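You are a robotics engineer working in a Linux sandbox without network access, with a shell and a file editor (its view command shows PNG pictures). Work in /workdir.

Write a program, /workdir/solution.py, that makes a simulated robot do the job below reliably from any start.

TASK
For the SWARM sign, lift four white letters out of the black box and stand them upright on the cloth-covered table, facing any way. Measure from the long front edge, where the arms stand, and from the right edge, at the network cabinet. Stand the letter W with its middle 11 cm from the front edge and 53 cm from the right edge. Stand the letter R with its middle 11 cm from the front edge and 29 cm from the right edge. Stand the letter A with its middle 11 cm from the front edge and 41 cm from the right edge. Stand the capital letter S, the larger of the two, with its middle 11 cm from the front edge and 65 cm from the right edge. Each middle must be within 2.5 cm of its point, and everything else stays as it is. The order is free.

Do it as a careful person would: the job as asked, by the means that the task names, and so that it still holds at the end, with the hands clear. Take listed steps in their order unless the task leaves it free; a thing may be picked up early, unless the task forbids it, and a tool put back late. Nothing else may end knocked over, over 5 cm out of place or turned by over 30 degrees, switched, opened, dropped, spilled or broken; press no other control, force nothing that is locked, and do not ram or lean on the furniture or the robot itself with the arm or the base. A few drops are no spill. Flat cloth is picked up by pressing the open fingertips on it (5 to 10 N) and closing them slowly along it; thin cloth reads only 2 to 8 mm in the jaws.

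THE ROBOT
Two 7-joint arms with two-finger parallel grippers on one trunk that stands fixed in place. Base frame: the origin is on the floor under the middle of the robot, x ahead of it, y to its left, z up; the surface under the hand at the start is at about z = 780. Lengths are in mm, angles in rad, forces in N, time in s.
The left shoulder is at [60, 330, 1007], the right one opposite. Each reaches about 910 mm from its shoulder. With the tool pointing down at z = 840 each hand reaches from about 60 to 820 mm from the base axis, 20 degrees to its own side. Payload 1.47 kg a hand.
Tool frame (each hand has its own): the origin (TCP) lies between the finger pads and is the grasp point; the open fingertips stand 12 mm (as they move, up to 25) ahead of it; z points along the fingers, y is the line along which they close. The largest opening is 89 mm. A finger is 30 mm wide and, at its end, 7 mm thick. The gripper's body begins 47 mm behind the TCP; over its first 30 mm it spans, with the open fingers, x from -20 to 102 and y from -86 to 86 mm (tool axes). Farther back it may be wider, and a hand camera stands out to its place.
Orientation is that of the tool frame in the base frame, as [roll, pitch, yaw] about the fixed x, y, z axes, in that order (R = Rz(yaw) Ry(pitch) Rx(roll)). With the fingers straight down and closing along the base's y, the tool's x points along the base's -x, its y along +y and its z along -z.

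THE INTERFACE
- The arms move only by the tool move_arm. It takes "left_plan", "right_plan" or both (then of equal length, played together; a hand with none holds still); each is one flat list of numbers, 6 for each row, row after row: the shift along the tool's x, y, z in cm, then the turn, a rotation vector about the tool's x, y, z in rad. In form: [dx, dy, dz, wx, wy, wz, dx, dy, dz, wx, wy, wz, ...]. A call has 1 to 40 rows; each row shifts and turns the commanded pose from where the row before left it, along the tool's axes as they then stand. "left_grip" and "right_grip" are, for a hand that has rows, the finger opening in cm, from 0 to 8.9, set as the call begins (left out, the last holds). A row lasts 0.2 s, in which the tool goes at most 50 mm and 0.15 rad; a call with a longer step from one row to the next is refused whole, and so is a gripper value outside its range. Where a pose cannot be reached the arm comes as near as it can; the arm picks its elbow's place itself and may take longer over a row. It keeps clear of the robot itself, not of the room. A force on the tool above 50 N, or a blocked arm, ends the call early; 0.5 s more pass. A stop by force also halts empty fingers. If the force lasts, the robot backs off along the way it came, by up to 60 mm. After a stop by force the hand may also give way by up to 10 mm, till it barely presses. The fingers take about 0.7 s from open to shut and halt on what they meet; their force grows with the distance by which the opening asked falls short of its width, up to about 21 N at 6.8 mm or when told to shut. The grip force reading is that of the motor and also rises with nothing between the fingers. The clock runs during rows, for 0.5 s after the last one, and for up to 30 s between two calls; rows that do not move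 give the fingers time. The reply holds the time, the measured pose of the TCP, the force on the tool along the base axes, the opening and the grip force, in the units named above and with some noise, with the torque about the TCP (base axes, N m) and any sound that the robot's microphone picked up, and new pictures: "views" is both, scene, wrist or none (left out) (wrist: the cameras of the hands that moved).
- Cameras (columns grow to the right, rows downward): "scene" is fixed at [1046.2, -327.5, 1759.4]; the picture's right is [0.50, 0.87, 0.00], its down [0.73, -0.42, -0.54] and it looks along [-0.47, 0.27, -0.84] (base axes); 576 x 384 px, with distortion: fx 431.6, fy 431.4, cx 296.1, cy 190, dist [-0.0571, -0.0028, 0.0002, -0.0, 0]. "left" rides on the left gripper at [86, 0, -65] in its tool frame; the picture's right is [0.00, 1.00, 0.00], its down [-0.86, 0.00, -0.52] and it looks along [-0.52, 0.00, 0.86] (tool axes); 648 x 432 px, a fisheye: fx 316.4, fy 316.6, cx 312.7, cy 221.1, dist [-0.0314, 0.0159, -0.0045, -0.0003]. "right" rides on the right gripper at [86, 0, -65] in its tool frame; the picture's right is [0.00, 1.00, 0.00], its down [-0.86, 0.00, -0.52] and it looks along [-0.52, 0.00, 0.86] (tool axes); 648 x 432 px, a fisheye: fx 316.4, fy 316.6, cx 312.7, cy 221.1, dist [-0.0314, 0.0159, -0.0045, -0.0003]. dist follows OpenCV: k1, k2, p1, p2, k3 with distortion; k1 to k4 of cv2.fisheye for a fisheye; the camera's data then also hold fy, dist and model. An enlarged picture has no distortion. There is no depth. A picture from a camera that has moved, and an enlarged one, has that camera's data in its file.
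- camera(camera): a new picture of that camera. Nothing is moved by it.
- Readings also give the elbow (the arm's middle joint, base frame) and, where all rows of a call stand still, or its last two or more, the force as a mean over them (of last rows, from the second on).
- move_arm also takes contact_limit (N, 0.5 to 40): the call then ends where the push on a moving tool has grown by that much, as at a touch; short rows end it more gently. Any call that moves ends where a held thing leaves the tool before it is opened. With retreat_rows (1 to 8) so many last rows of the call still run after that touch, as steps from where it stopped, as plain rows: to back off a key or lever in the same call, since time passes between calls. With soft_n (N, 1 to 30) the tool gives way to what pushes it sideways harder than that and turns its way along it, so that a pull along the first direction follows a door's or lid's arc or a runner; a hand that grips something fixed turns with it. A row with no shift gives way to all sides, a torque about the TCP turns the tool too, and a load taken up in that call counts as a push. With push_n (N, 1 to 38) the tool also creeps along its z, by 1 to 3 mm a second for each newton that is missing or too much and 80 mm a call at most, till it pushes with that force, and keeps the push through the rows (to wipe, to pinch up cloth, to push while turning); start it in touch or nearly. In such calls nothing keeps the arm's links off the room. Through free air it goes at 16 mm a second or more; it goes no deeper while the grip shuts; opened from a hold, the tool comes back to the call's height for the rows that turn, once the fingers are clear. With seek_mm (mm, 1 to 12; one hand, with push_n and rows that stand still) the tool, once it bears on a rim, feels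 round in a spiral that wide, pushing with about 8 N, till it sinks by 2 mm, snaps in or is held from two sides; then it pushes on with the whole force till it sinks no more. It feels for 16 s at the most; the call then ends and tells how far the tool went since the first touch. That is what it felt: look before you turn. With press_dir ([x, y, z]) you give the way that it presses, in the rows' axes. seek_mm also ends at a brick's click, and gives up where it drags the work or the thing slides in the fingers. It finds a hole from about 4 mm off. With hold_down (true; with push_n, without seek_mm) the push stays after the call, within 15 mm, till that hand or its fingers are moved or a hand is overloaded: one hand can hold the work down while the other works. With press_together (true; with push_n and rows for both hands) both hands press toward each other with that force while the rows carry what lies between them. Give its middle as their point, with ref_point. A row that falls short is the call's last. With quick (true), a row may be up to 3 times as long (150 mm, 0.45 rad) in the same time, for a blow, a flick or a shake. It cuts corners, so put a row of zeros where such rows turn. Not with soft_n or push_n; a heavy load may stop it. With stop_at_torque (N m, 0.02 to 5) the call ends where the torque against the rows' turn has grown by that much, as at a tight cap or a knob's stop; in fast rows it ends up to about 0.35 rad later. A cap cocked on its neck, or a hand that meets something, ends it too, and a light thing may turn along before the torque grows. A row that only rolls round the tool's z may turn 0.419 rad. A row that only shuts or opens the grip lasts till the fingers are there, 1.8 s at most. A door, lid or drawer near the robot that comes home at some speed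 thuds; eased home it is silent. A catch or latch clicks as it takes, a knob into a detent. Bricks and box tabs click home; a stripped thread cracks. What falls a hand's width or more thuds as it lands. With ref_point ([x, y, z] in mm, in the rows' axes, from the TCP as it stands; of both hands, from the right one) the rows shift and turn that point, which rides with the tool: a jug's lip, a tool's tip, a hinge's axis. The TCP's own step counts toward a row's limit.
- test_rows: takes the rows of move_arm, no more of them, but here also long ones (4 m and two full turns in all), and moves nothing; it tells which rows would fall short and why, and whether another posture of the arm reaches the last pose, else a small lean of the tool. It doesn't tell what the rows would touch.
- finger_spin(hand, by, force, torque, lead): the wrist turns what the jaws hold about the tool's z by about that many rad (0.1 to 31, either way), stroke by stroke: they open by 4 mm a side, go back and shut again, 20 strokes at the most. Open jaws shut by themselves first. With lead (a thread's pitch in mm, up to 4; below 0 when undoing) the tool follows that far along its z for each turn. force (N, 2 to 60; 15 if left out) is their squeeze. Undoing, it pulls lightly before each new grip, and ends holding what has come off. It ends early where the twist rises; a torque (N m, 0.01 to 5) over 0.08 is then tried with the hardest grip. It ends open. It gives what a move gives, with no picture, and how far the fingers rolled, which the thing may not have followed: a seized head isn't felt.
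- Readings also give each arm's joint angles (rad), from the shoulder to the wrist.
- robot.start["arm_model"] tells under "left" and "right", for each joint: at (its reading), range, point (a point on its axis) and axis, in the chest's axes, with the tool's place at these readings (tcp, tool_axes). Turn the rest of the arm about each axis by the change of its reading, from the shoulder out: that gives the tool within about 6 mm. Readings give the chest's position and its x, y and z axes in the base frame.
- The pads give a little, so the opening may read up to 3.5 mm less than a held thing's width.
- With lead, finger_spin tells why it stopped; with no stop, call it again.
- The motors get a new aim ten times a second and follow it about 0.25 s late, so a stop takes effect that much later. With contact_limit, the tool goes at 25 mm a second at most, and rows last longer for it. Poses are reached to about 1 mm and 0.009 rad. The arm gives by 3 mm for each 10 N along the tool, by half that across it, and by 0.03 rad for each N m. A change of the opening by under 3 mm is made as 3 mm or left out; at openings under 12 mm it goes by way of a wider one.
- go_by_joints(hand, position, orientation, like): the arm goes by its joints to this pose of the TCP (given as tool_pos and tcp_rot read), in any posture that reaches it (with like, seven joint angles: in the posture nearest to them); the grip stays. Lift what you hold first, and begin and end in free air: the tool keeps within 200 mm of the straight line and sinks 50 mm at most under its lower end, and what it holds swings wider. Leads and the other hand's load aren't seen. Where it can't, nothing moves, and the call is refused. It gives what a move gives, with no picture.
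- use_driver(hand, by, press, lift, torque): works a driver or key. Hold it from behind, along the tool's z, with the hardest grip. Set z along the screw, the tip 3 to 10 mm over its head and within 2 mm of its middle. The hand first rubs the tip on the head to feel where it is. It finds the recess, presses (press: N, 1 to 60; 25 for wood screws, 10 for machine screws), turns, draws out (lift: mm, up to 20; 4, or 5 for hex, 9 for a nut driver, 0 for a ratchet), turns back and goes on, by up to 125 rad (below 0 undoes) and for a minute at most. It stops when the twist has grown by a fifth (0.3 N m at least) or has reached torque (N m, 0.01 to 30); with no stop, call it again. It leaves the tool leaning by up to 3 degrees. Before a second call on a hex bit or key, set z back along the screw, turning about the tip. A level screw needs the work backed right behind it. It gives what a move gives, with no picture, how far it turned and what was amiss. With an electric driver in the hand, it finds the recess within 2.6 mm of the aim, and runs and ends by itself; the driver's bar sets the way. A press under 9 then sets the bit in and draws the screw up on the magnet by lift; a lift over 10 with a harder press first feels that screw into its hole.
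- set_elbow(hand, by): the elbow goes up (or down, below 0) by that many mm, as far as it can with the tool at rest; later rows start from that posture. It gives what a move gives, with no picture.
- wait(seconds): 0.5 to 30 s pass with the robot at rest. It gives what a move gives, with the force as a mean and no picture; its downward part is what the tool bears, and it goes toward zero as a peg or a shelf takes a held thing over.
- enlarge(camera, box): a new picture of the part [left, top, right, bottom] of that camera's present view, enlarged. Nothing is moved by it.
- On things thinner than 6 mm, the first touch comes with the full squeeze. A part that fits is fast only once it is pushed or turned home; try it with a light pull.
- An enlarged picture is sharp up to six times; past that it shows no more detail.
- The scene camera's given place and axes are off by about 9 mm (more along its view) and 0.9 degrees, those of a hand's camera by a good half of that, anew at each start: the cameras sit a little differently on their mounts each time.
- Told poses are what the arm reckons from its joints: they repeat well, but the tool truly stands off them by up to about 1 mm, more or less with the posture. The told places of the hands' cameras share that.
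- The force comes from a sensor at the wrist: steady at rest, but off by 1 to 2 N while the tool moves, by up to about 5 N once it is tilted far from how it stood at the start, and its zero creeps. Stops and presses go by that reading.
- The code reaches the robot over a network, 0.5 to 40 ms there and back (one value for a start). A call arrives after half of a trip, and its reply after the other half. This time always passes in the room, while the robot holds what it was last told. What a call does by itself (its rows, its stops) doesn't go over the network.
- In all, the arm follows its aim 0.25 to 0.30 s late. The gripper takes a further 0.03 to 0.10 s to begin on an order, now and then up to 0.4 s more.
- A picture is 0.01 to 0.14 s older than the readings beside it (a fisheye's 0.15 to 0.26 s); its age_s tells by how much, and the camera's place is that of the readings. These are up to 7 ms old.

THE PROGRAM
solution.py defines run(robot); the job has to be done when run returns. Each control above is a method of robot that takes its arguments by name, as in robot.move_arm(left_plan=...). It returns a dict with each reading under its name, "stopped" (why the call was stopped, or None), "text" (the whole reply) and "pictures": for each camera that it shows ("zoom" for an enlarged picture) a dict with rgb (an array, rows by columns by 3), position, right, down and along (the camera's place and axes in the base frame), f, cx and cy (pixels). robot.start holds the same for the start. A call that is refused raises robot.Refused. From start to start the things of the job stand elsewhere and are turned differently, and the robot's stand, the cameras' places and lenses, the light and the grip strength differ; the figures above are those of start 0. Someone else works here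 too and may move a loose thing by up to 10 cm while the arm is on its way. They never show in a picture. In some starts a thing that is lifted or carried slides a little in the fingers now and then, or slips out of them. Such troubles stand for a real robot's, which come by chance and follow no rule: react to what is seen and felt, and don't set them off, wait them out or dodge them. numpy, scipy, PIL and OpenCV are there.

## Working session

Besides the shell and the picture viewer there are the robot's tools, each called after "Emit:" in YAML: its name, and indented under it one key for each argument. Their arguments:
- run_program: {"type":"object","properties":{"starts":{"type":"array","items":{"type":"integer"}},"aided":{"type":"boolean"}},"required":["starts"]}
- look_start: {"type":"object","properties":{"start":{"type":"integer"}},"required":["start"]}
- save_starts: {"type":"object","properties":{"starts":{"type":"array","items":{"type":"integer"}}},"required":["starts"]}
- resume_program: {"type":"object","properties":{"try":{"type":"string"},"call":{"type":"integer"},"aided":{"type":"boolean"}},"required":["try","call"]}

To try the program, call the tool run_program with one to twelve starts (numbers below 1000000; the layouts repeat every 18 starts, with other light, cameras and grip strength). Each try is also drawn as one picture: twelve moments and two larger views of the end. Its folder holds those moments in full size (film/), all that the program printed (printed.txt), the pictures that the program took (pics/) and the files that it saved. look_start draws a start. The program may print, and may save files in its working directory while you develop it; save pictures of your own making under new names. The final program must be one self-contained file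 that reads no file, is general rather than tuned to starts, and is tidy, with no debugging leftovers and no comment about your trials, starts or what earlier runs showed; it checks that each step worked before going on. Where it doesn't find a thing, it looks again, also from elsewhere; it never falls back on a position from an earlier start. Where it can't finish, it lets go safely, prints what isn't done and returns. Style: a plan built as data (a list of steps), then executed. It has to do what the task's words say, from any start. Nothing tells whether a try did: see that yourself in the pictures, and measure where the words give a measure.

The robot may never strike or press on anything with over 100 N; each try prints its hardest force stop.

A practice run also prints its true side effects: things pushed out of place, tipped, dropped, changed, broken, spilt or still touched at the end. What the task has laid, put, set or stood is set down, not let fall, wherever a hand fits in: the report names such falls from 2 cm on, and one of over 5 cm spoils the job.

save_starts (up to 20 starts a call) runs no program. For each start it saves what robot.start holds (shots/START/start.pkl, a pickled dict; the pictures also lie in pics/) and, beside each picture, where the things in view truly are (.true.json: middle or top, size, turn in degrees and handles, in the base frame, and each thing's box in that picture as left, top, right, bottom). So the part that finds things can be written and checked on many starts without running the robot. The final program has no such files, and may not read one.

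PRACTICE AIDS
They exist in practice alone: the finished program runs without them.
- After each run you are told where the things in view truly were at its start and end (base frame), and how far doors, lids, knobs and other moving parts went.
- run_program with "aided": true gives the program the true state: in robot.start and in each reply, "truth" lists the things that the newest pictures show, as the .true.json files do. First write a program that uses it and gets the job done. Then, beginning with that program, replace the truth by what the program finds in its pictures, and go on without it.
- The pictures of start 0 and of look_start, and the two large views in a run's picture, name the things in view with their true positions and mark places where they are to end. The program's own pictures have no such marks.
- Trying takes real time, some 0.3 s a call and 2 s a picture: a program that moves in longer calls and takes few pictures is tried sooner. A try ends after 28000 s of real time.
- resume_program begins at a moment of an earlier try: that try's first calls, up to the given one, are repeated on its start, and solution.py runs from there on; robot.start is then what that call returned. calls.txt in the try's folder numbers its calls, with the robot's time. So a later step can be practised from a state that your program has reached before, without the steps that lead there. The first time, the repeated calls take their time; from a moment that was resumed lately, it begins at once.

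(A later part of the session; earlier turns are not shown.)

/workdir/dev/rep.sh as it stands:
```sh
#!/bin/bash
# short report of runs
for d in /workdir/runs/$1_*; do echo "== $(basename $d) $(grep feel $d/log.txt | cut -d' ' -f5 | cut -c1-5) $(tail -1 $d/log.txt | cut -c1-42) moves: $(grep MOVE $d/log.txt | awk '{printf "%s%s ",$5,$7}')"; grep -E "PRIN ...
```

Emit:
run_program:
  starts: [0,1,2,4,5,6,7,8,9,10,11,12]
  aided: true

```text
start 0: the program ran to its end; ended at 366 s after 191 calls; force stops 0; side effects: none; picture: runs/010_start0/film.png
truly, at the start (base frame, mm): letter w middle [694.0, 14.0, 852.0], turned -89.0 degrees; table's front strip top [509.0, 83.0, 780.0], turned -90.0 degrees; letter r middle [649.0, 137.0, 852.0], turned -89.0 degrees; letter a middle [661.0, 79.0, 852.0], turned 1.0 degrees; capital letter s middle [702.0, 134.0, 852.0], turned -93.0 degrees; letter box middle [690.0, 65.0, 827.0], turned -90.0 degrees; small letter s middle [726.0, 76.0, 844.0], turned -2.0 degrees
truly, at the end (base frame, mm): letter w middle [473.0, 15.0, 810.0], turned 90.0 degrees; table's front strip top [509.0, 83.0, 780.0], turned -90.0 degrees; letter r middle [474.0, -224.0, 810.0], turned -90.0 degrees; letter a middle [474.0, -105.0, 810.0], turned -90.0 degrees; capital letter s middle [473.0, 136.0, 810.0], turned -90.0 degrees
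All four letters stand on their places.

start 1: the program ran to its end; ended at 378 s after 192 calls; force stops 0; side effects: none; picture: runs/010_start1/film.png
truly, at the start (base frame, mm): letter w middle [694.0, -142.0, 852.0], turned -89.0 degrees; table's front strip top [509.0, 82.0, 780.0], turned -90.0 degrees; letter r middle [649.0, -19.0, 852.0], turned -89.0 degrees; letter a middle [661.0, -77.0, 852.0], turned 1.0 degrees; capital letter s middle [702.0, -22.0, 852.0], turned -93.0 degrees; letter box middle [690.0, -91.0, 827.0], turned -90.0 degrees; small letter s middle [726.0, -80.0, 844.0], turned -2.0 degrees
truly, at the end (base frame, mm): letter w middle [471.0, 15.0, 810.0], turned -90.0 degrees; table's front strip top [509.0, 82.0, 780.0], turned -90.0 degrees; letter r middle [471.0, -229.0, 810.0], turned -90.0 degrees; letter a middle [471.0, -108.0, 810.0], turned 90.0 degrees; capital letter s middle [471.0, 132.0, 810.0], turned -90.0 degrees
Looking again: R is not where it was expected.
All four letters stand on their places.

start 2: the program ran to its end; ended at 366 s after 192 calls; force stops 0; side effects: none; picture: runs/010_start2/film.png
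truly, at the start (base frame, mm): letter w middle [644.0, -177.0, 852.0], turned -89.0 degrees; table's front strip top [459.0, 82.0, 780.0], turned -90.0 degrees; letter r middle [599.0, -54.0, 852.0], turned -89.0 degrees; letter a middle [611.0, -112.0, 852.0], turned 1.0 degrees; capital letter s middle [652.0, -57.0, 852.0], turned -93.0 degrees; letter box middle [640.0, -126.0, 827.0], turned -90.0 degrees; small letter s middle [676.0, -115.0, 844.0], turned -2.0 degrees
truly, at the end (base frame, mm): letter w middle [424.0, 13.0, 810.0], turned 90.0 degrees; table's front strip top [459.0, 82.0, 780.0], turned -90.0 degrees; letter r middle [424.0, -227.0, 810.0], turned -90.0 degrees; letter a middle [424.0, -107.0, 810.0], turned 90.0 degrees; capital letter s middle [424.0, 135.0, 810.0], turned -90.0 degrees
All four letters stand on their places.

start 4: the program ran to its end; ended at 409 s after 225 calls; force stops 0; side effects: none; picture: runs/010_start4/film.png
truly, at the start (base frame, mm): letter w middle [694.0, -232.0, 852.0], turned -89.0 degrees; table's front strip top [509.0, 82.0, 780.0], turned -90.0 degrees; letter r middle [649.0, -109.0, 852.0], turned -89.0 degrees; letter a middle [661.0, -167.0, 852.0], turned 1.0 degrees; capital letter s middle [702.0, -112.0, 852.0], turned -93.0 degrees; letter box middle [690.0, -181.0, 827.0], turned -90.0 degrees; small letter s middle [726.0, -170.0, 844.0], turned -2.0 degrees
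truly, at the end (base frame, mm): letter w middle [473.0, 12.0, 810.0], turned -90.0 degrees; table's front strip top [509.0, 82.0, 780.0], turned -90.0 degrees; letter r middle [473.0, -228.0, 810.0], turned -90.0 degrees; letter a middle [473.0, -107.0, 810.0], turned -90.0 degrees; capital letter s middle [473.0, 132.0, 810.0], turned -90.0 degrees
truly, parts that move: swing handle turns from 0 (shut) to 50 (open) degrees: 38 at the start, 38 to 38 on the way, 38 at the end
Looking again: R is not where it was expected.
All four letters stand on their places.

start 5: the program ran to its end; ended at 477 s after 243 calls; force stops 0; side effects: none; picture: runs/010_start5/film.png
truly, at the start (base frame, mm): letter w middle [644.0, 65.0, 852.0], turned -89.0 degrees; table's front strip top [459.0, 82.0, 780.0], turned -90.0 degrees; letter r middle [599.0, 188.0, 852.0], turned -89.0 degrees; letter a middle [611.0, 130.0, 852.0], turned 1.0 degrees; capital letter s middle [652.0, 185.0, 852.0], turned -93.0 degrees; small letter s middle [676.0, 127.0, 844.0], turned -2.0 degrees; letter box middle [640.0, 116.0, 827.0], turned -90.0 degrees
truly, at the end (base frame, mm): letter w middle [424.0, 20.0, 810.0], turned 90.0 degrees; table's front strip top [459.0, 82.0, 780.0], turned -90.0 degrees; letter r middle [424.0, -227.0, 810.0], turned -90.0 degrees; letter a middle [424.0, -108.0, 810.0], turned -90.0 degrees; capital letter s middle [424.0, 133.0, 810.0], turned -90.0 degrees
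truly, parts that move: swing handle turns from 0 (shut) to 50 (open) degrees: 38 at the start, 38 to 38 on the way, 38 at the end
Looking again: W is not where it was expected.
Looking again: the left hand did not get there: stopped in row 4 (left hand): the held thing left the tool; the commanded pose is now the measured one.
All four letters stand on their places.

start 6: the program ran to its end; ended at 390 s after 191 calls; force stops 0; side effects: none; picture: runs/010_start6/film.png
truly, at the start (base frame, mm): letter w middle [694.0, 72.0, 852.0], turned -89.0 degrees; table's front strip top [509.0, 182.0, 780.0], turned -90.0 degrees; letter r middle [649.0, 195.0, 852.0], turned -89.0 degrees; letter a middle [661.0, 137.0, 852.0], turned 1.0 degrees; capital letter s middle [702.0, 192.0, 852.0], turned -93.0 degrees; letter box middle [690.0, 123.0, 827.0], turned -90.0 degrees; small letter s middle [726.0, 134.0, 844.0], turned -2.0 degrees
truly, at the end (base frame, mm): letter w middle [472.0, 112.0, 810.0], turned 90.0 degrees; table's front strip top [509.0, 182.0, 780.0], turned -90.0 degrees; letter r middle [472.0, -127.0, 810.0], turned -90.0 degrees; letter a middle [471.0, -9.0, 810.0], turned -90.0 degrees; capital letter s middle [472.0, 234.0, 810.0], turned -90.0 degrees
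All four letters stand on their places.

start 7: the program ran to its end; ended at 465 s after 224 calls; force stops 0; side effects: letter w tipped; letter w was dropped, not set down; letter w was let fall 10 cm into its place; picture: runs/010_start7/film.png
truly, at the start (base frame, mm): letter w middle [593.0, -57.0, 852.0], turned -89.0 degrees; table's front strip top [509.0, 132.0, 780.0], turned -90.0 degrees; letter r middle [548.0, 66.0, 852.0], turned -89.0 degrees; letter a middle [560.0, 8.0, 852.0], turned 1.0 degrees; capital letter s middle [601.0, 63.0, 852.0], turned -93.0 degrees; letter box middle [589.0, -6.0, 827.0], turned -90.0 degrees; small letter s middle [625.0, 5.0, 844.0], turned -2.0 degrees
truly, at the end (base frame, mm): letter w middle [478.0, -5.0, 800.0], turned 77.0 degrees; table's front strip top [509.0, 132.0, 780.0], turned -90.0 degrees; letter r middle [472.0, -180.0, 810.0], turned -90.0 degrees; letter a middle [471.0, -59.0, 810.0], turned -177.0 degrees; capital letter s middle [472.0, 183.0, 810.0], turned -90.0 degrees
Looking again: W is not where it was expected.
Looking again: the right hand did not get there: stopped in row 27 (right hand): the held thing left the tool; the commanded pose is now the measured one.
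Could not stand the letters on their places: no way was found to take W.
Not in place: W.

start 8: the program ran to its end; ended at 405 s after 216 calls; force stops 0; side effects: none; picture: runs/010_start8/film.png
truly, at the start (base frame, mm): letter w middle [694.0, -180.0, 852.0], turned -89.0 degrees; table's front strip top [509.0, 132.0, 780.0], turned -90.0 degrees; letter r middle [649.0, -57.0, 852.0], turned -89.0 degrees; letter a middle [661.0, -115.0, 852.0], turned 1.0 degrees; capital letter s middle [702.0, -60.0, 852.0], turned -93.0 degrees; letter box middle [690.0, -129.0, 827.0], turned -90.0 degrees; small letter s middle [726.0, -118.0, 844.0], turned -2.0 degrees
truly, at the end (base frame, mm): letter w middle [473.0, 65.0, 810.0], turned 90.0 degrees; table's front strip top [509.0, 132.0, 780.0], turned -90.0 degrees; letter r middle [473.0, -179.0, 810.0], turned -90.0 degrees; letter a middle [473.0, -58.0, 810.0], turned 90.0 degrees; capital letter s middle [473.0, 184.0, 810.0], turned -90.0 degrees
truly, parts that move: swing handle turns from 0 (shut) to 50 (open) degrees: 38 at the start, 38 to 38 on the way, 38 at the end; cabinet latch turns from 0 (shut) to 120 (open) degrees: 26 at the start, 26 to 26 on the way, 26 at the end
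Looking again: S is not where it was expected.
All four letters stand on their places.

start 9: the program ran to its end; ended at 428 s after 221 calls; force stops 0; side effects: none; picture: runs/010_start9/film.png
truly, at the start (base frame, mm): letter w middle [694.0, -250.0, 852.0], turned -89.0 degrees; table's front strip top [509.0, 82.0, 780.0], turned -90.0 degrees; letter r middle [649.0, -127.0, 852.0], turned -89.0 degrees; letter a middle [661.0, -185.0, 852.0], turned 1.0 degrees; capital letter s middle [702.0, -130.0, 852.0], turned -93.0 degrees; letter box middle [690.0, -199.0, 827.0], turned -90.0 degrees; small letter s middle [726.0, -188.0, 844.0], turned -2.0 degrees
truly, at the end (base frame, mm): letter w middle [473.0, 10.0, 810.0], turned 90.0 degrees; table's front strip top [509.0, 82.0, 780.0], turned -90.0 degrees; letter r middle [472.0, -228.0, 810.0], turned -89.0 degrees; letter a middle [472.0, -108.0, 810.0], turned -90.0 degrees; capital letter s middle [472.0, 132.0, 810.0], turned -90.0 degrees
Looking again: the right hand did not get there: stopped in row 1 (right hand): the held thing left the tool; the commanded pose is now the measured one.
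Looking again: the right hand did not get there: stopped in row 12 (right hand): the held thing left the tool; the commanded pose is now the measured one.
All four letters stand on their places.

start 10: the program ran to its end; ended at 394 s after 191 calls; force stops 0; side effects: none; picture: runs/010_start10/film.png
truly, at the start (base frame, mm): letter w middle [644.0, 175.0, 852.0], turned -89.0 degrees; table's front strip top [459.0, 183.0, 780.0], turned -90.0 degrees; letter r middle [599.0, 298.0, 852.0], turned -89.0 degrees; letter a middle [611.0, 240.0, 852.0], turned 1.0 degrees; capital letter s middle [652.0, 295.0, 852.0], turned -93.0 degrees; letter box middle [640.0, 226.0, 827.0], turned -90.0 degrees; small letter s middle [676.0, 237.0, 844.0], turned -2.0 degrees
truly, at the end (base frame, mm): letter w middle [424.0, 112.0, 810.0], turned -90.0 degrees; table's front strip top [459.0, 183.0, 780.0], turned -90.0 degrees; letter r middle [425.0, -129.0, 810.0], turned -90.0 degrees; letter a middle [424.0, -9.0, 810.0], turned 90.0 degrees; capital letter s middle [424.0, 232.0, 810.0], turned -90.0 degrees
All four letters stand on their places.

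start 11: the program ran to its end; ended at 347 s after 191 calls; force stops 0; side effects: none; picture: runs/010_start11/film.png
truly, at the start (base frame, mm): letter w middle [694.0, 136.0, 852.0], turned -89.0 degrees; table's front strip top [509.0, 132.0, 780.0], turned -90.0 degrees; letter r middle [649.0, 259.0, 852.0], turned -89.0 degrees; letter a middle [661.0, 201.0, 852.0], turned 1.0 degrees; capital letter s middle [702.0, 256.0, 852.0], turned -93.0 degrees; letter box middle [690.0, 187.0, 827.0], turned -90.0 degrees; small letter s middle [726.0, 198.0, 844.0], turned -2.0 degrees
truly, at the end (base frame, mm): letter w middle [472.0, 63.0, 810.0], turned -90.0 degrees; table's front strip top [509.0, 132.0, 780.0], turned -90.0 degrees; letter r middle [471.0, -178.0, 810.0], turned -90.0 degrees; letter a middle [471.0, -59.0, 810.0], turned 90.0 degrees; capital letter s middle [471.0, 187.0, 810.0], turned -90.0 degrees
truly, parts that move: swing handle turns from 0 (shut) to 50 (open) degrees: 38 at the start, 38 to 38 on the way, 38 at the end
All four letters stand on their places.

start 12: the program ran to its end; ended at 421 s after 213 calls; force stops 0; side effects: none; picture: runs/010_start12/film.png
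truly, at the start (base frame, mm): letter w middle [644.0, 0.0, 852.0], turned -89.0 degrees; table's front strip top [459.0, 132.0, 780.0], turned -90.0 degrees; letter r middle [599.0, 123.0, 852.0], turned -89.0 degrees; letter a middle [611.0, 65.0, 852.0], turned 1.0 degrees; capital letter s middle [652.0, 120.0, 852.0], turned -93.0 degrees; small letter s middle [676.0, 62.0, 844.0], turned -2.0 degrees; letter box middle [640.0, 51.0, 827.0], turned -90.0 degrees
truly, at the end (base frame, mm): letter w middle [424.0, 61.0, 810.0], turned -90.0 degrees; table's front strip top [459.0, 132.0, 780.0], turned -90.0 degrees; letter r middle [423.0, -179.0, 810.0], turned -90.0 degrees; letter a middle [424.0, -59.0, 810.0], turned -90.0 degrees; capital letter s middle [424.0, 181.0, 810.0], turned -90.0 degrees
Looking again: S is not where it was expected.
All four letters stand on their places.
```

```bash
cd /workdir; dev/rep.sh 010 | cut -c1-170; cd runs; for d in 010_*; do grep -B1 "is not where" $d/log.txt | grep confirm | sed "s/^/$d /"; done; grep -h confirm 010_*/log.txt | sed 's/.*confirm //; s/\[[^]]*\]//' | awk '{print int($3*10)/10}' | sort | uniq -c | tr '\n' ' '; echo; grep -v '   \. ' 010_start7/log.txt | grep -v confirm | cut -c1-260
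```

```text
== 010_start0 0.611 191 366 [656] table [ 365.1 -515.5  780. ] moves: Wd34 Ad11.5 Ad34 Sd6.5 Sd34 Rd6.5 Rd34 
== 010_start1 0.211 192 378 [652] table [ 361. -519.  780.] [a moves: Wd34 Ad11.5 Ad34 Rd6.5 Rd34 Sd34 Rd26 
112 213 [458] PRINT Looking again: R is not where it was expected.
== 010_start10 0.311 191 394 [692] table [ 314. -418.  780.] [a moves: Wd34 Ad11.5 Ad34 Sd6.5 Sd34 Rd6.5 Rd34 
== 010_start11 0.311 191 347 [645] table [ 362. -468.  780.] [a moves: Wd34 Ad11.5 Ad34 Sd6.5 Sd34 Rd6.5 Rd34 
== 010_start12 0.211 213 421 [729] table [ 314. -469.  780.] [a moves: Wd34 Ad11.5 Ad34 Sd6.5 Sd34 Sd34 Rd6.5 Rd34 
117 229 [494] PRINT Looking again: S is not where it was expected.
== 010_start2 0.311 192 366 [674] table [ 314. -517.  780.] [a moves: Wd34 Ad11.5 Ad34 Sd6.5 Sd34 Rd6.5 Rd34 
== 010_start4 0.111 225 409 [721] table [ 365.1 -517.5  780. ] moves: Wd34 Ad11.5 Ad34 Sd6.5 Sd34 Rd6.5 Rd34 Rd6.5 Rd34 
148 265 [537] PRINT Looking again: R is not where it was expected.
== 010_start5 0.411 243 477 [796] table [ 314. -518.  780.] [a moves: Wd34 Ad11.5 Ad34 Sd6.5 Sd34 Rd6.5 Rd34 Rd34 
51 118 [327] PRINT Looking again: W is not where it was expected.
175 333 [645] PRINT Looking again: the left hand did not get there: stopped in row 4 (left hand): the held thing left the tool; the commanded pose is now the measured one
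== 010_start6 0.611 191 390 [677] table [ 362. -417.  780.] [a moves: Wd34 Ad11.5 Ad34 Sd6.5 Sd34 Rd6.5 Rd34 
== 010_start7 0.411 224 465 [813] table [ 362. -467.  780.] [a moves: Wd34 Ad11.5 Ad34 Wd6.5 Wd34 Sd6.5 Sd34 Rd6.5 Rd34 
37 83 [253] PRINT Looking again: W is not where it was expected.
120 258 [521] PRINT Looking again: the right hand did not get there: stopped in row 27 (right hand): the held thing left the tool; the commanded pose is now the measured 
223 447 [803] PRINT Could not stand the letters on their places: no way was found to take W.
224 465 [813] PRINT Not in place: W.
== 010_start8 0.311 216 405 [726] table [ 363. -468.  780.] [a moves: Wd34 Ad11.5 Ad34 Rd6.5 Rd34 Sd34 Sd34 
145 254 [531] PRINT Looking again: S is not where it was expected.
== 010_start9 0.411 221 428 [727] table [ 362. -518.  780.] [a moves: Wd34 Ad11.5 Ad34 Ad34 Rd6.5 Sd34 Rd26 
47 97 [251] PRINT Looking again: the right hand did not get there: stopped in row 1 (right hand): the held thing left the tool; the commanded pose is now the measured one
99 194 [416] PRINT Looking again: the right hand did not get there: stopped in row 12 (right hand): the held thing left the tool; the commanded pose is now the measured o
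010_start1 112 213 [458] confirm R [2.8 8.9] 9.3 0.25 [(0.21), (0.51), (0.34)] True
010_start12 117 229 [494] confirm S [0.8 6.3] 7.5 0.66 [(0.33), (0.26), (0.25)] False
010_start4 148 265 [537] confirm R [-1.5 13.1] 18.5 0.13 [(0.25), (0.22), (0.13)] False
010_start5 51 118 [327] confirm W [ 1.1 -1.3] 1.8 0.27 [(0.85), (0.85), (0.52)] True
010_start7 37 83 [253] confirm W [-10.1   1.6] 10.8 0.24 [(0.85), (0.85), (0.54)] True
010_start8 145 254 [531] confirm S [ 0.7 -4.3] 6.6 0.33 [(0.62), (0.62), (0.43)] True
      1 0.1       3 0.2       1 0.3       3 0.4      18 0.5      27 0.6      58 0.7     138 0.8      10 0.9 
23 46 [164] feel 0.4112256587700358
33 64 [214] stock [602.   -7.  873.5] [{}, {'W': (0.81), 'A': (0.83), 'S': (0.78), 'R': (0.73), 's': (0.74)}]
33 64 [214]    at box[589.    0.7 780. ] W[ 0.2 -0.2  0. ] A[-0.  -0.2  0. ] S[0.1 0.1 0. ] R[-0.1  0.2  0. ] s[-0.2 -0.4 -0.4]
33 64 [234] MOVE W right d34 w40 o54 r7.0 lean0->0 st535 [593.2 -57.2 871.9] -> [472.  63. 810.] up [0. 0. 1.]
37 83 [253] PRINT Looking again: W is not where it was expected.
49 102 [281] stock [589.    0.7 862. ] [{'A': (0.84), 'S': (0.79), 's': (0.76), 'R': (0.74)}, {'W': (0.85), 'A': (0.84), 'S': (0.79), 's': (0.79), 'R': (0.74)}]
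49 102 [281]    at box[588.4   0.8 780. ] W[-0.4  1.3  0. ] A[-0.6  0.7  0. ] S[-0.6  0.7  0. ] s[-0.9  0.7 -0.4] R[-0.5  0.6  0. ]
49 102 [328] MOVE A right d11.5 w40 o44 r2.0 lean0->0 st544 [559.4   8.7 894.4] -> [559.6  -5.3 852. ] up [-0.  0.  1.]
67 148 [392] MOVE A left d34 w40 o54 r6.3 lean0->0 st538 [560.1  -6.3 871.9] -> [472. -57. 810.] up [0. 0. 1.]
87 191 [455] MOVE W right d6.5 w40 o54 r3.5 lean0->0 st567 [622.6 -57.7 899.4] -> [569.3 -53.  852. ] up [-0.  0.  1.]
107 230 [496] MOVE W right d34 w40 o54 r5.7 lean0->0 st517 [570.4 -52.9 871.9] -> [472.  63. 810.] up [0. 0. 1.]
120 258 [521] PRINT Looking again: the right hand did not get there: stopped in row 27 (right hand): the held thing left the tool; the commanded pose is now the measured one.
131 276 [546] stock [493.  38. 820.] [{'R': (0.74), 'S': (0.78), 'A': (0.6)}, {'R': (0.74), 'S': (0.78), 'A': (0.6)}, {'W': (0.83), 'R': (0.74), 'S': (0.78), 'A': (0.73)}]
131 276 [546]    at box[587.8   0.9 780. ] s[-0.9  0.7 -0.4] W[-0.6  0.8  0. ]up[-0. -1.  0.] R[-0.7  0.8  0. ] S[-0.9  0.7  0. ] A[-0.7  1.4  0. ]
139 298 [575] stock [588.4   0.8 862. ] [{'W': (0.83), 'S': (0.8), 's': (0.77), 'R': (0.73), 'A': (0.74)}]
139 298 [575]    at box[588.3   0.7 780. ] W[-0.3  0.7  0. ]up[ 0. -1.  0.] S[-0.7  0.7  0. ] s[-1.   0.6 -0.4] R[-0.6  0.6  0. ] A[-0.4  1.3  0. ]
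139 298 [582] MOVE S left d6.5 w40 o44 r2.0 lean0->0 st545 [600.3  63.6 899.4] -> [610.3  63.1 852. ] up [-0.  0.  1.]
156 327 [631] MOVE S left d34 w40 o49 r3.8 lean0->0 st547 [610.3  64.3 871.9] -> [472. 183. 810.] up [0. 0. 1.]
175 358 [686] MOVE R left d6.5 w40 o54 r3.0 lean0->0 st496 [547.4  70.1 899.4] -> [574.4  55.9 852. ] up [-0. -0.  1.]
193 388 [717] MOVE R left d34 w40 o54 r7.0 lean0->0 st517 [574.   58.7 871.9] -> [ 472. -177.  810.] up [0. 0. 1.]
223 447 [794] stock [477.7  -4.3 820. ] [{'W': (0.8), 'A': (0.8)}]
223 447 [794]    at box[589.5   0.2 780. ] S[0.1 0.4 0. ] s[-1.   0.6 -0.4] R[0.2 0.7 0. ] W[ 0.1 -0.4  0. ]up[ 0. -1.  0.] A[ 0.  -0.2  0. ]
223 447 [803] PRINT Could not stand the letters on their places: no way was found to take W.
224 465 [813] PRINT Not in place: W.
224 465 [813] table [ 362. -467.  780.] [array([ -0.8,   0.9, -13.8,   0.1,  -0. ,  -0.3]), array([ 3.9,  5. , -9.9,  0.3, -0.1, -0.3])]
```

View /workdir/runs/010_start7/film.png

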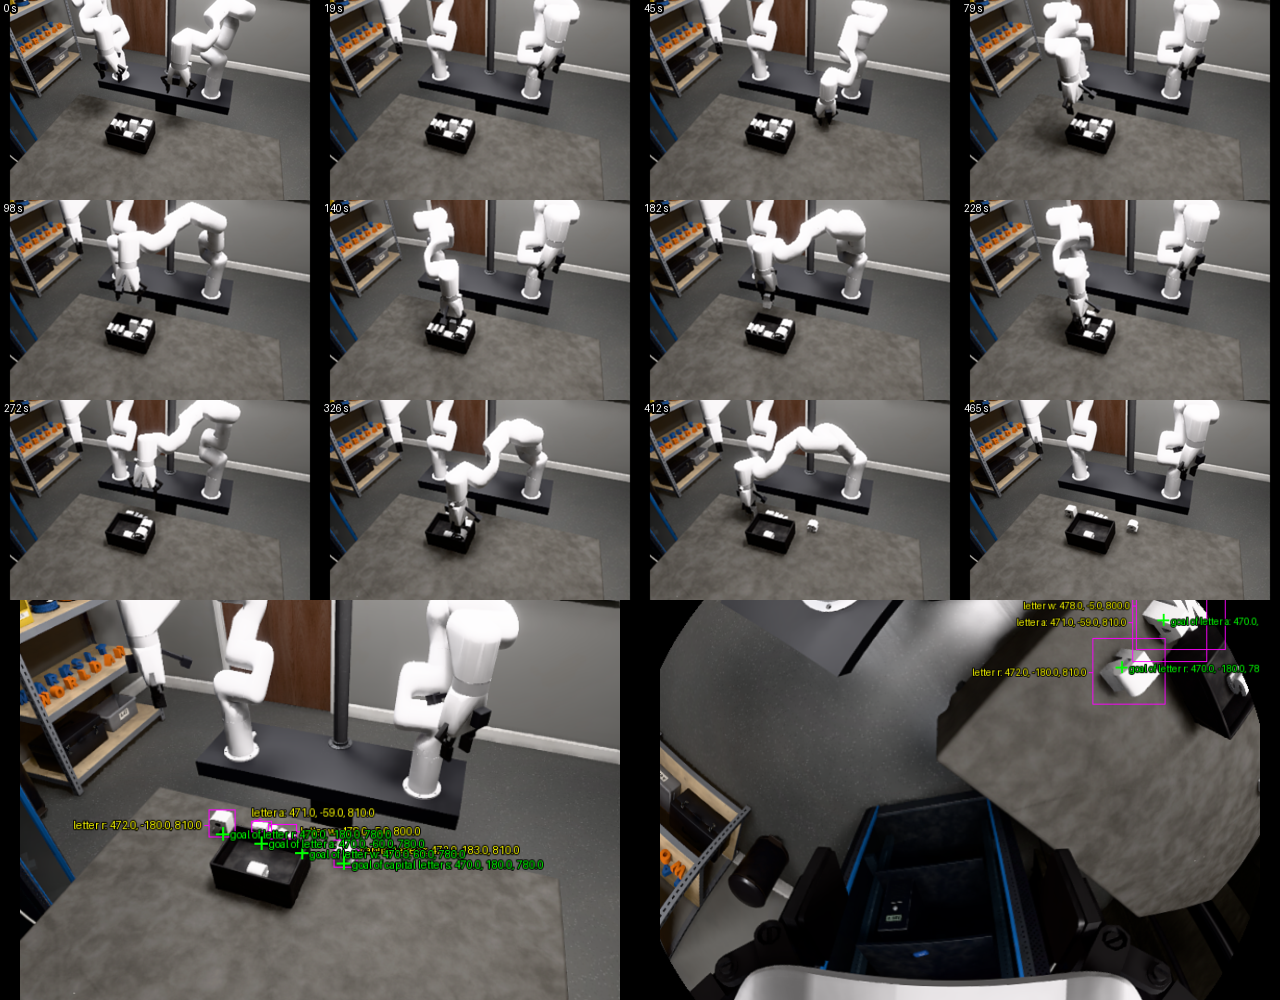

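```bash
cd /workdir; ls; ls src dev runs; wc -l src/*; cat src/10_head.py src/20_shapes.py
```

```text
dev
pics
runs
shots
solution.py
src
start0
dev:
aided.py
base.py
build.sh
collect.py
geo.py
hooks.py
lib.py
motion.py
rep.sh
t1.py
t2.py
t3.py
t4.py
t5.py
t6.py
t7.py
t8.py
t9.py
v1.py

runs:
002_start7
003_start3
004_start3
005_start0
005_start1
005_start10
005_start11
005_start12
005_start2
005_start4
005_start5
005_start6
005_start7
005_start8
005_start9
006_start4
006_start6
006_start7
007_start10
008_start13
008_start16
008_start2
008_start4
008_start6
008_start7
009_start16
009_start3
010_start0
010_start1
010_start10
010_start11
010_start12
010_start2
010_start4
010_start5
010_start6
010_start7
010_start8
010_start9

src:
10_head.py
20_shapes.py
30_view.py
40_fit.py
50_hand.py
60_plan.py
70_job.py
  138 src/10_head.py
  120 src/20_shapes.py
  178 src/30_view.py
  214 src/40_fit.py
  134 src/50_hand.py
  204 src/60_plan.py
  307 src/70_job.py
 1295 total
"""Lifts the letters W, A, R and S out of their box and stands them in a row on the table.

Lengths are in mm and angles in rad. A pose is a 4 x 4 matrix in the base frame. A letter's own
axes are x across its face, y through its thickness and z up; its origin is its middle.
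"""
import itertools
from collections import namedtuple
from contextlib import suppress
from functools import cached_property, lru_cache

import cv2
import numpy as np
from scipy import ndimage
from scipy.optimize import least_squares
from scipy.spatial import ConvexHull
from scipy.spatial.transform import Rotation

# The job: where each letter's middle goes, from the table's front edge and its right edge.
GOALS = {"W": (110, 530), "A": (110, 410), "R": (110, 290), "S": (110, 650)}

# The shapes of the things. Letters are outlines (outer loop, then holes) with a thickness.
THICKNESS = 40.0
OUTLINES = {
    "W": [[(-38.1, 30), (-21.9, 30), (-16.1, -4.7), (-7.9, 30), (7.9, 30), (16.1, -4.7), (21.9, 30),
           (38.1, 30), (25.4, -30), (8.1, -30), (0, 6.2), (-8.1, -30), (-25.4, -30)]],
    "A": [[(-10.1, 30), (10.1, 30), (32, -30), (13.2, -30), (10.3, -19.8), (-10.3, -19.8),
           (-13.2, -30), (-32, -30)],
          [(0, 15.6), (-7, -7.6), (7, -7.6)]],
    "R": [[(-28.6, 30), (8.9, 30), (14.1, 29.1), (19.3, 26.6), (23.4, 21.9), (25.3, 17.5), (25.8, 13.4),
           (24.9, 7.8), (21.9, 2.5), (17, -1.5), (11.9, -3.3), (28.6, -30), (7.4, -30), (-6.5, -5.5),
           (-10.1, -5.5), (-10.1, -30), (-28.6, -30)],
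          [(-10.4, 18.8), (-10.4, 5.1), (1.5, 5.1), (5.5, 6.9), (7.1, 10.7), (7, 14.5), (4.7, 17.5),
           (1, 18.8)]],
    "S": [[(8.6, 11.5), (7.2, 15.7), (2.6, 18.2), (-4.1, 18.1), (-7.3, 16.6), (-8.3, 13.5), (-6.9, 10),
           (-2.9, 7.7), (8.9, 3.8), (16.3, 1.1), (21.9, -2.3), (25.5, -7.4), (26.5, -13), (24.9, -19.3),
           (20.7, -24.6), (14.8, -28.4), (7.5, -30), (-7, -30), (-12, -29.3), (-17.3, -27),
           (-22.4, -22.7), (-25.5, -17.2), (-26.5, -11.7), (-9.4, -10.5), (-7.9, -15.4), (-2.6, -18.4),
           (4.5, -18.4), (8, -16.3), (9.2, -13), (7.8, -9.6), (3.8, -7.5), (-8.8, -3.6), (-16.2, -0.7),
           (-20.9, 2.9), (-23.7, 7.8), (-24.6, 13), (-23.7, 18.2), (-20.9, 23), (-16.2, 26.9),
           (-10.3, 29.3), (-3.6, 30), (6.7, 30), (11.9, 28.7), (17.1, 26), (21, 22.3), (23.7, 17.5),
           (25, 13)]],
}
OUTLINES["s"] = [0.72 * np.array(OUTLINES["S"][0])]
BOX_HALF = np.array([102.0, 70.7])      # half the rim's outer length and width
BOX_WALL = 5.7                          # the rim's width
BOX_BULGE = np.array([16.0, 3.0])       # how far the sides may stand out below the rim
BOX_FLOOR, BOX_RIM = 42.0, 93.5         # heights over the table

# The robot.
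TABLE_HEIGHT = 780.0                    # roughly; it is felt for
WIDE_OPEN = 88.0
CAMERA = np.array([86.0, 0, -65])       # where a hand's camera sits in the tool's frame
ARM_LENGTH = 638.0                      # from shoulder to wrist, a little short of stretched
X, Y, Z = np.eye(3)
DOWN = np.diag([-1.0, 1.0, -1.0])       # the tool pointing down, its camera looking ahead


# ---------------------------------------------------------------------------------- geometry

def turn(vector):
    return Rotation.from_rotvec(vector).as_matrix()


def turn_vector(matrix):
    return Rotation.from_matrix(matrix[:3, :3]).as_rotvec()


def pose(position=(0, 0, 0), axes=np.eye(3)):
    result = np.eye(4)
    result[:3, :3], result[:3, 3] = axes, position
    return result


def inverse(frame):
    return pose(-frame[:3, :3].T @ frame[:3, 3], frame[:3, :3].T)


def moved(frame, shift=(0, 0, 0), rotation=None):
    """The pose shifted, and turned about its own origin, in the base's axes."""
    axes = frame[:3, :3] if rotation is None else turn(rotation) @ frame[:3, :3]
    return pose(frame[:3, 3] + shift, axes)


def to_base(frame, points):
    return points @ frame[:3, :3].T + frame[:3, 3]


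def to_local(frame, points):
    return (points - frame[:3, 3]) @ frame[:3, :3]


def unit(vectors):
    return vectors / np.maximum(np.linalg.norm(vectors, axis=-1, keepdims=True), 1e-9)


def swing_between(start, end):
    """The shortest turn that takes one direction to another."""
    axis = np.cross(start, end)
    return unit(axis) * np.arctan2(np.linalg.norm(axis), start @ end)


def grid(*axes):
    return np.stack(np.meshgrid(*axes, indexing="ij"), -1).reshape(-1, len(axes))


def along(start, end, step):
    """Points spread evenly over a line, clear of its ends."""
    count = max(1, round(np.linalg.norm(end - start) / step))
    return start + np.outer((np.arange(count) + 0.5) / count, end - start)


def outside(excesses):
    """Signed distance to a body, from the signed distances to its mutually square bounds."""
    excesses = np.stack(excesses)
    return np.linalg.norm(np.maximum(excesses, 0), axis=0) + np.minimum(excesses.max(0), 0)


def fingertip(opening):
    """How far the fingertips stand ahead of the TCP: the fingers swing on 55 mm links."""
    return np.sqrt(55.0 ** 2 - (opening / 2 - 9) ** 2) - 30


def gripper_blocks(opening):
    """The gripper as blocks (low corner, high corner) in the tool's frame; the pads come first."""
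    tip, inner = fingertip(opening), opening / 2
    finger = [((-15, inner, tip - 40), (15, inner + 7.5, tip)),
              ((-9, inner + 7.5, tip - 40), (9, inner + 14, tip - 8)),
              ((-16, inner, tip - 50), (16, inner + 21, tip - 39)),
              ((-16, inner - 8, tip - 66), (16, inner + 35, tip - 50)),
              ((-12, 45, -92), (12, inner / 2 + 65, tip - 66))]
    blocks = []
    for (x0, y0, z0), (x1, y1, z1) in finger:
        blocks += [((x0, y0, z0), (x1, y1, z1)), ((x0, -y1, z0), (x1, -y0, z1))]
    blocks += [((-22, -51, -80), (22, 51, -47)), ((-40, -53, -170), (40, 53, -80)),
               ((22, -35, -105), (104, 35, -47)), ((-55, -55, -300), (55, 55, -170))]
    return np.array(blocks, float)


# ------------------------------------------------------------------------------------ shapes

class Edges(namedtuple("Edges", "points tangents first second sharp")):
    """Points on a body's edges, with the edge's direction and the normals of its two faces."""

    @classmethod
    def of(cls, lines, step):
        rows = [(point, unit(end - start), first, second, sharp)
                for start, end, first, second, sharp in lines for point in along(start, end, step)]
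        return cls(*map(np.array, zip(*rows)))

    def shown(self, eye):
        """Those that make a line in a picture taken from there: creases and the silhouette."""
        sight = eye - self.points
        first, second = (sight * self.first).sum(1) > 0, (sight * self.second).sum(1) > 0
        return np.where(self.sharp, first | second, first != second)


class Letter:
    CELL, REACH = 0.25, 60.0        # the raster that holds the distance to the outline

    def __init__(self, loops):
        loops = [np.array(loop, float) for loop in loops]
        size = int(2 * self.REACH / self.CELL) + 1
        filled = np.zeros((size, size), np.uint8)
        cv2.fillPoly(filled, [np.round((loop[:, ::-1] + self.REACH) / self.CELL).astype(np.int32)
                              for loop in loops], 1)
        self.field = self.CELL * (ndimage.distance_transform_edt(1 - filled)
                                  - ndimage.distance_transform_edt(filled) + filled)
        weight = np.array(ndimage.center_of_mass(filled)) * self.CELL - self.REACH
        self.balance = np.insert(weight, 1, 0)
        lines, skin, half = [], [], Y * THICKNESS / 2
        inner = grid(np.arange(-40, 40, 5.0), [0], np.arange(-40, 40, 5.0))
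        inner = inner[self.distance(inner) < -3]
        patches = [(point + side * half, side * Y) for point in inner for side in (1, -1)]
        for loop in loops:
            corners = np.insert(loop, 1, 0, axis=1)
            following = np.roll(corners, -1, 0)
            normals = unit(np.cross(following - corners, Y))
            for start, end, normal, before in zip(corners, following, normals, np.roll(normals, 1, 0)):
                lines += [(start + side * half, end + side * half, normal, side * Y, True) for side in (1, -1)]
                lines.append((start - half, start + half, normal, before, normal @ before < 0.75))
                skin += [point + depth * half for point in [start, *along(start, end, 6)]
                         for depth in np.linspace(-1, 1, 5)]
                patches += [(point + depth * half, normal) for point in along(start, end, 7)
                            for depth in (-0.75, 0, 0.75)]
        self.edges = Edges.of(lines, 3)
        self.skin = np.array(skin)
        self.patches, self.normals = map(np.array, zip(*patches))
        self.half_size = np.abs(self.skin).max(0)
        self.rests = self._rests(loops[0], weight)
        ups = unit(np.array([up for up in grid(*[(-1, -0.4, 0, 0.4, 1)] * 3) if np.abs(up).max() == 1]))
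        self.slants = [pose(-Z * (self.skin @ up).min(), turn(swing_between(up, Z + 1e-6))) for up in ups]

    @staticmethod
    def _rests(outline, weight):
        """The ways it can lie on a level surface at height 0, upright first."""
        rests = [pose(Z * THICKNESS / 2, turn(X * side * np.pi / 2)) for side in (1, -1)]
        hull = ConvexHull(outline)
        for ends, (out_x, out_z, offset) in zip(outline[hull.simplices], hull.equations):
            margins = (ends - weight) @ (-out_z, out_x)
            if margins.min() < -4 and margins.max() > 4:
                rests.append(pose(-Z * offset, turn(Y * np.arctan2(out_x, -out_z))))
        return sorted(rests, key=lambda rest: -rest[2, 2])

    def distance(self, points):
        cells = (points[..., ::2] + self.REACH) / self.CELL
        inner = np.clip(np.round(cells), 0, len(self.field) - 1).astype(int)
        flat = self.field[inner[..., 0], inner[..., 1]] + self.CELL * np.abs(cells - inner).max(-1)
        return outside([flat, np.abs(points[..., 1]) - THICKNESS / 2])


class Box:
    """The open box. Its origin is on the table under the middle of the rim."""

    def __init__(self):
        lines = []
        for half, side in ((BOX_HALF, 1), (BOX_HALF - BOX_WALL, -1)):
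            corners = np.insert(np.array([(1, 1), (-1, 1), (-1, -1), (1, -1)]) * half, 2, BOX_RIM, axis=1)
            for start, end in zip(corners, np.roll(corners, -1, 0)):
                way = unit(end - start)
                lines.append((start + 6 * way, end - 6 * way, Z, side * np.cross(way, Z), side < 0))
        self.edges = Edges.of(lines, 3)
        self.half_size = np.array([*BOX_HALF, BOX_RIM])
        self.rests = [pose()]

    @staticmethod
    def distance(points):
        x, y, z = np.abs(points[..., 0]), np.abs(points[..., 1]), points[..., 2]
        sag = np.clip(1 - z / BOX_RIM, 0, 1)
        body = outside([x - BOX_HALF[0] - sag * BOX_BULGE[0], y - BOX_HALF[1] - sag * BOX_BULGE[1], z - BOX_RIM])
        hollow = outside([x - BOX_HALF[0] + BOX_WALL, y - BOX_HALF[1] + BOX_WALL, BOX_FLOOR - z])
        return np.maximum(body, -hollow)


SHAPES = {name: Letter(loops) for name, loops in OUTLINES.items()}
LETTERS = list(SHAPES)
SHAPES["box"] = Box()


def ray_spans(low, high, starts, steps):
    """For rays start + t * step, the range of t within 0 to 1 that lies in a block."""
    steps = np.where(np.abs(steps) < 1e-9, 1e-9, steps)
    near, far = (low - starts) / steps, (high - starts) / steps
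    return np.maximum(np.minimum(near, far).max(-1), 0), np.minimum(np.maximum(near, far).min(-1), 1)


def hidden(points, eye, things):
    """Which points the things (name: pose) hide from the eye."""
    result = np.zeros(len(points), bool)
    for name, frame in things.items():
        shape, starts = SHAPES[name], to_local(frame, points)
        steps = to_local(frame, eye) - starts
        enter, leave = ray_spans(-shape.half_size, shape.half_size, starts, steps)
        rays = np.flatnonzero((enter < leave) & ~result)
        shares = np.linspace(enter[rays], leave[rays], 24)[..., None]
        result[rays] = (shape.distance(starts[rays] + shares * steps[rays]) < -0.3).any(0)
    return result
```

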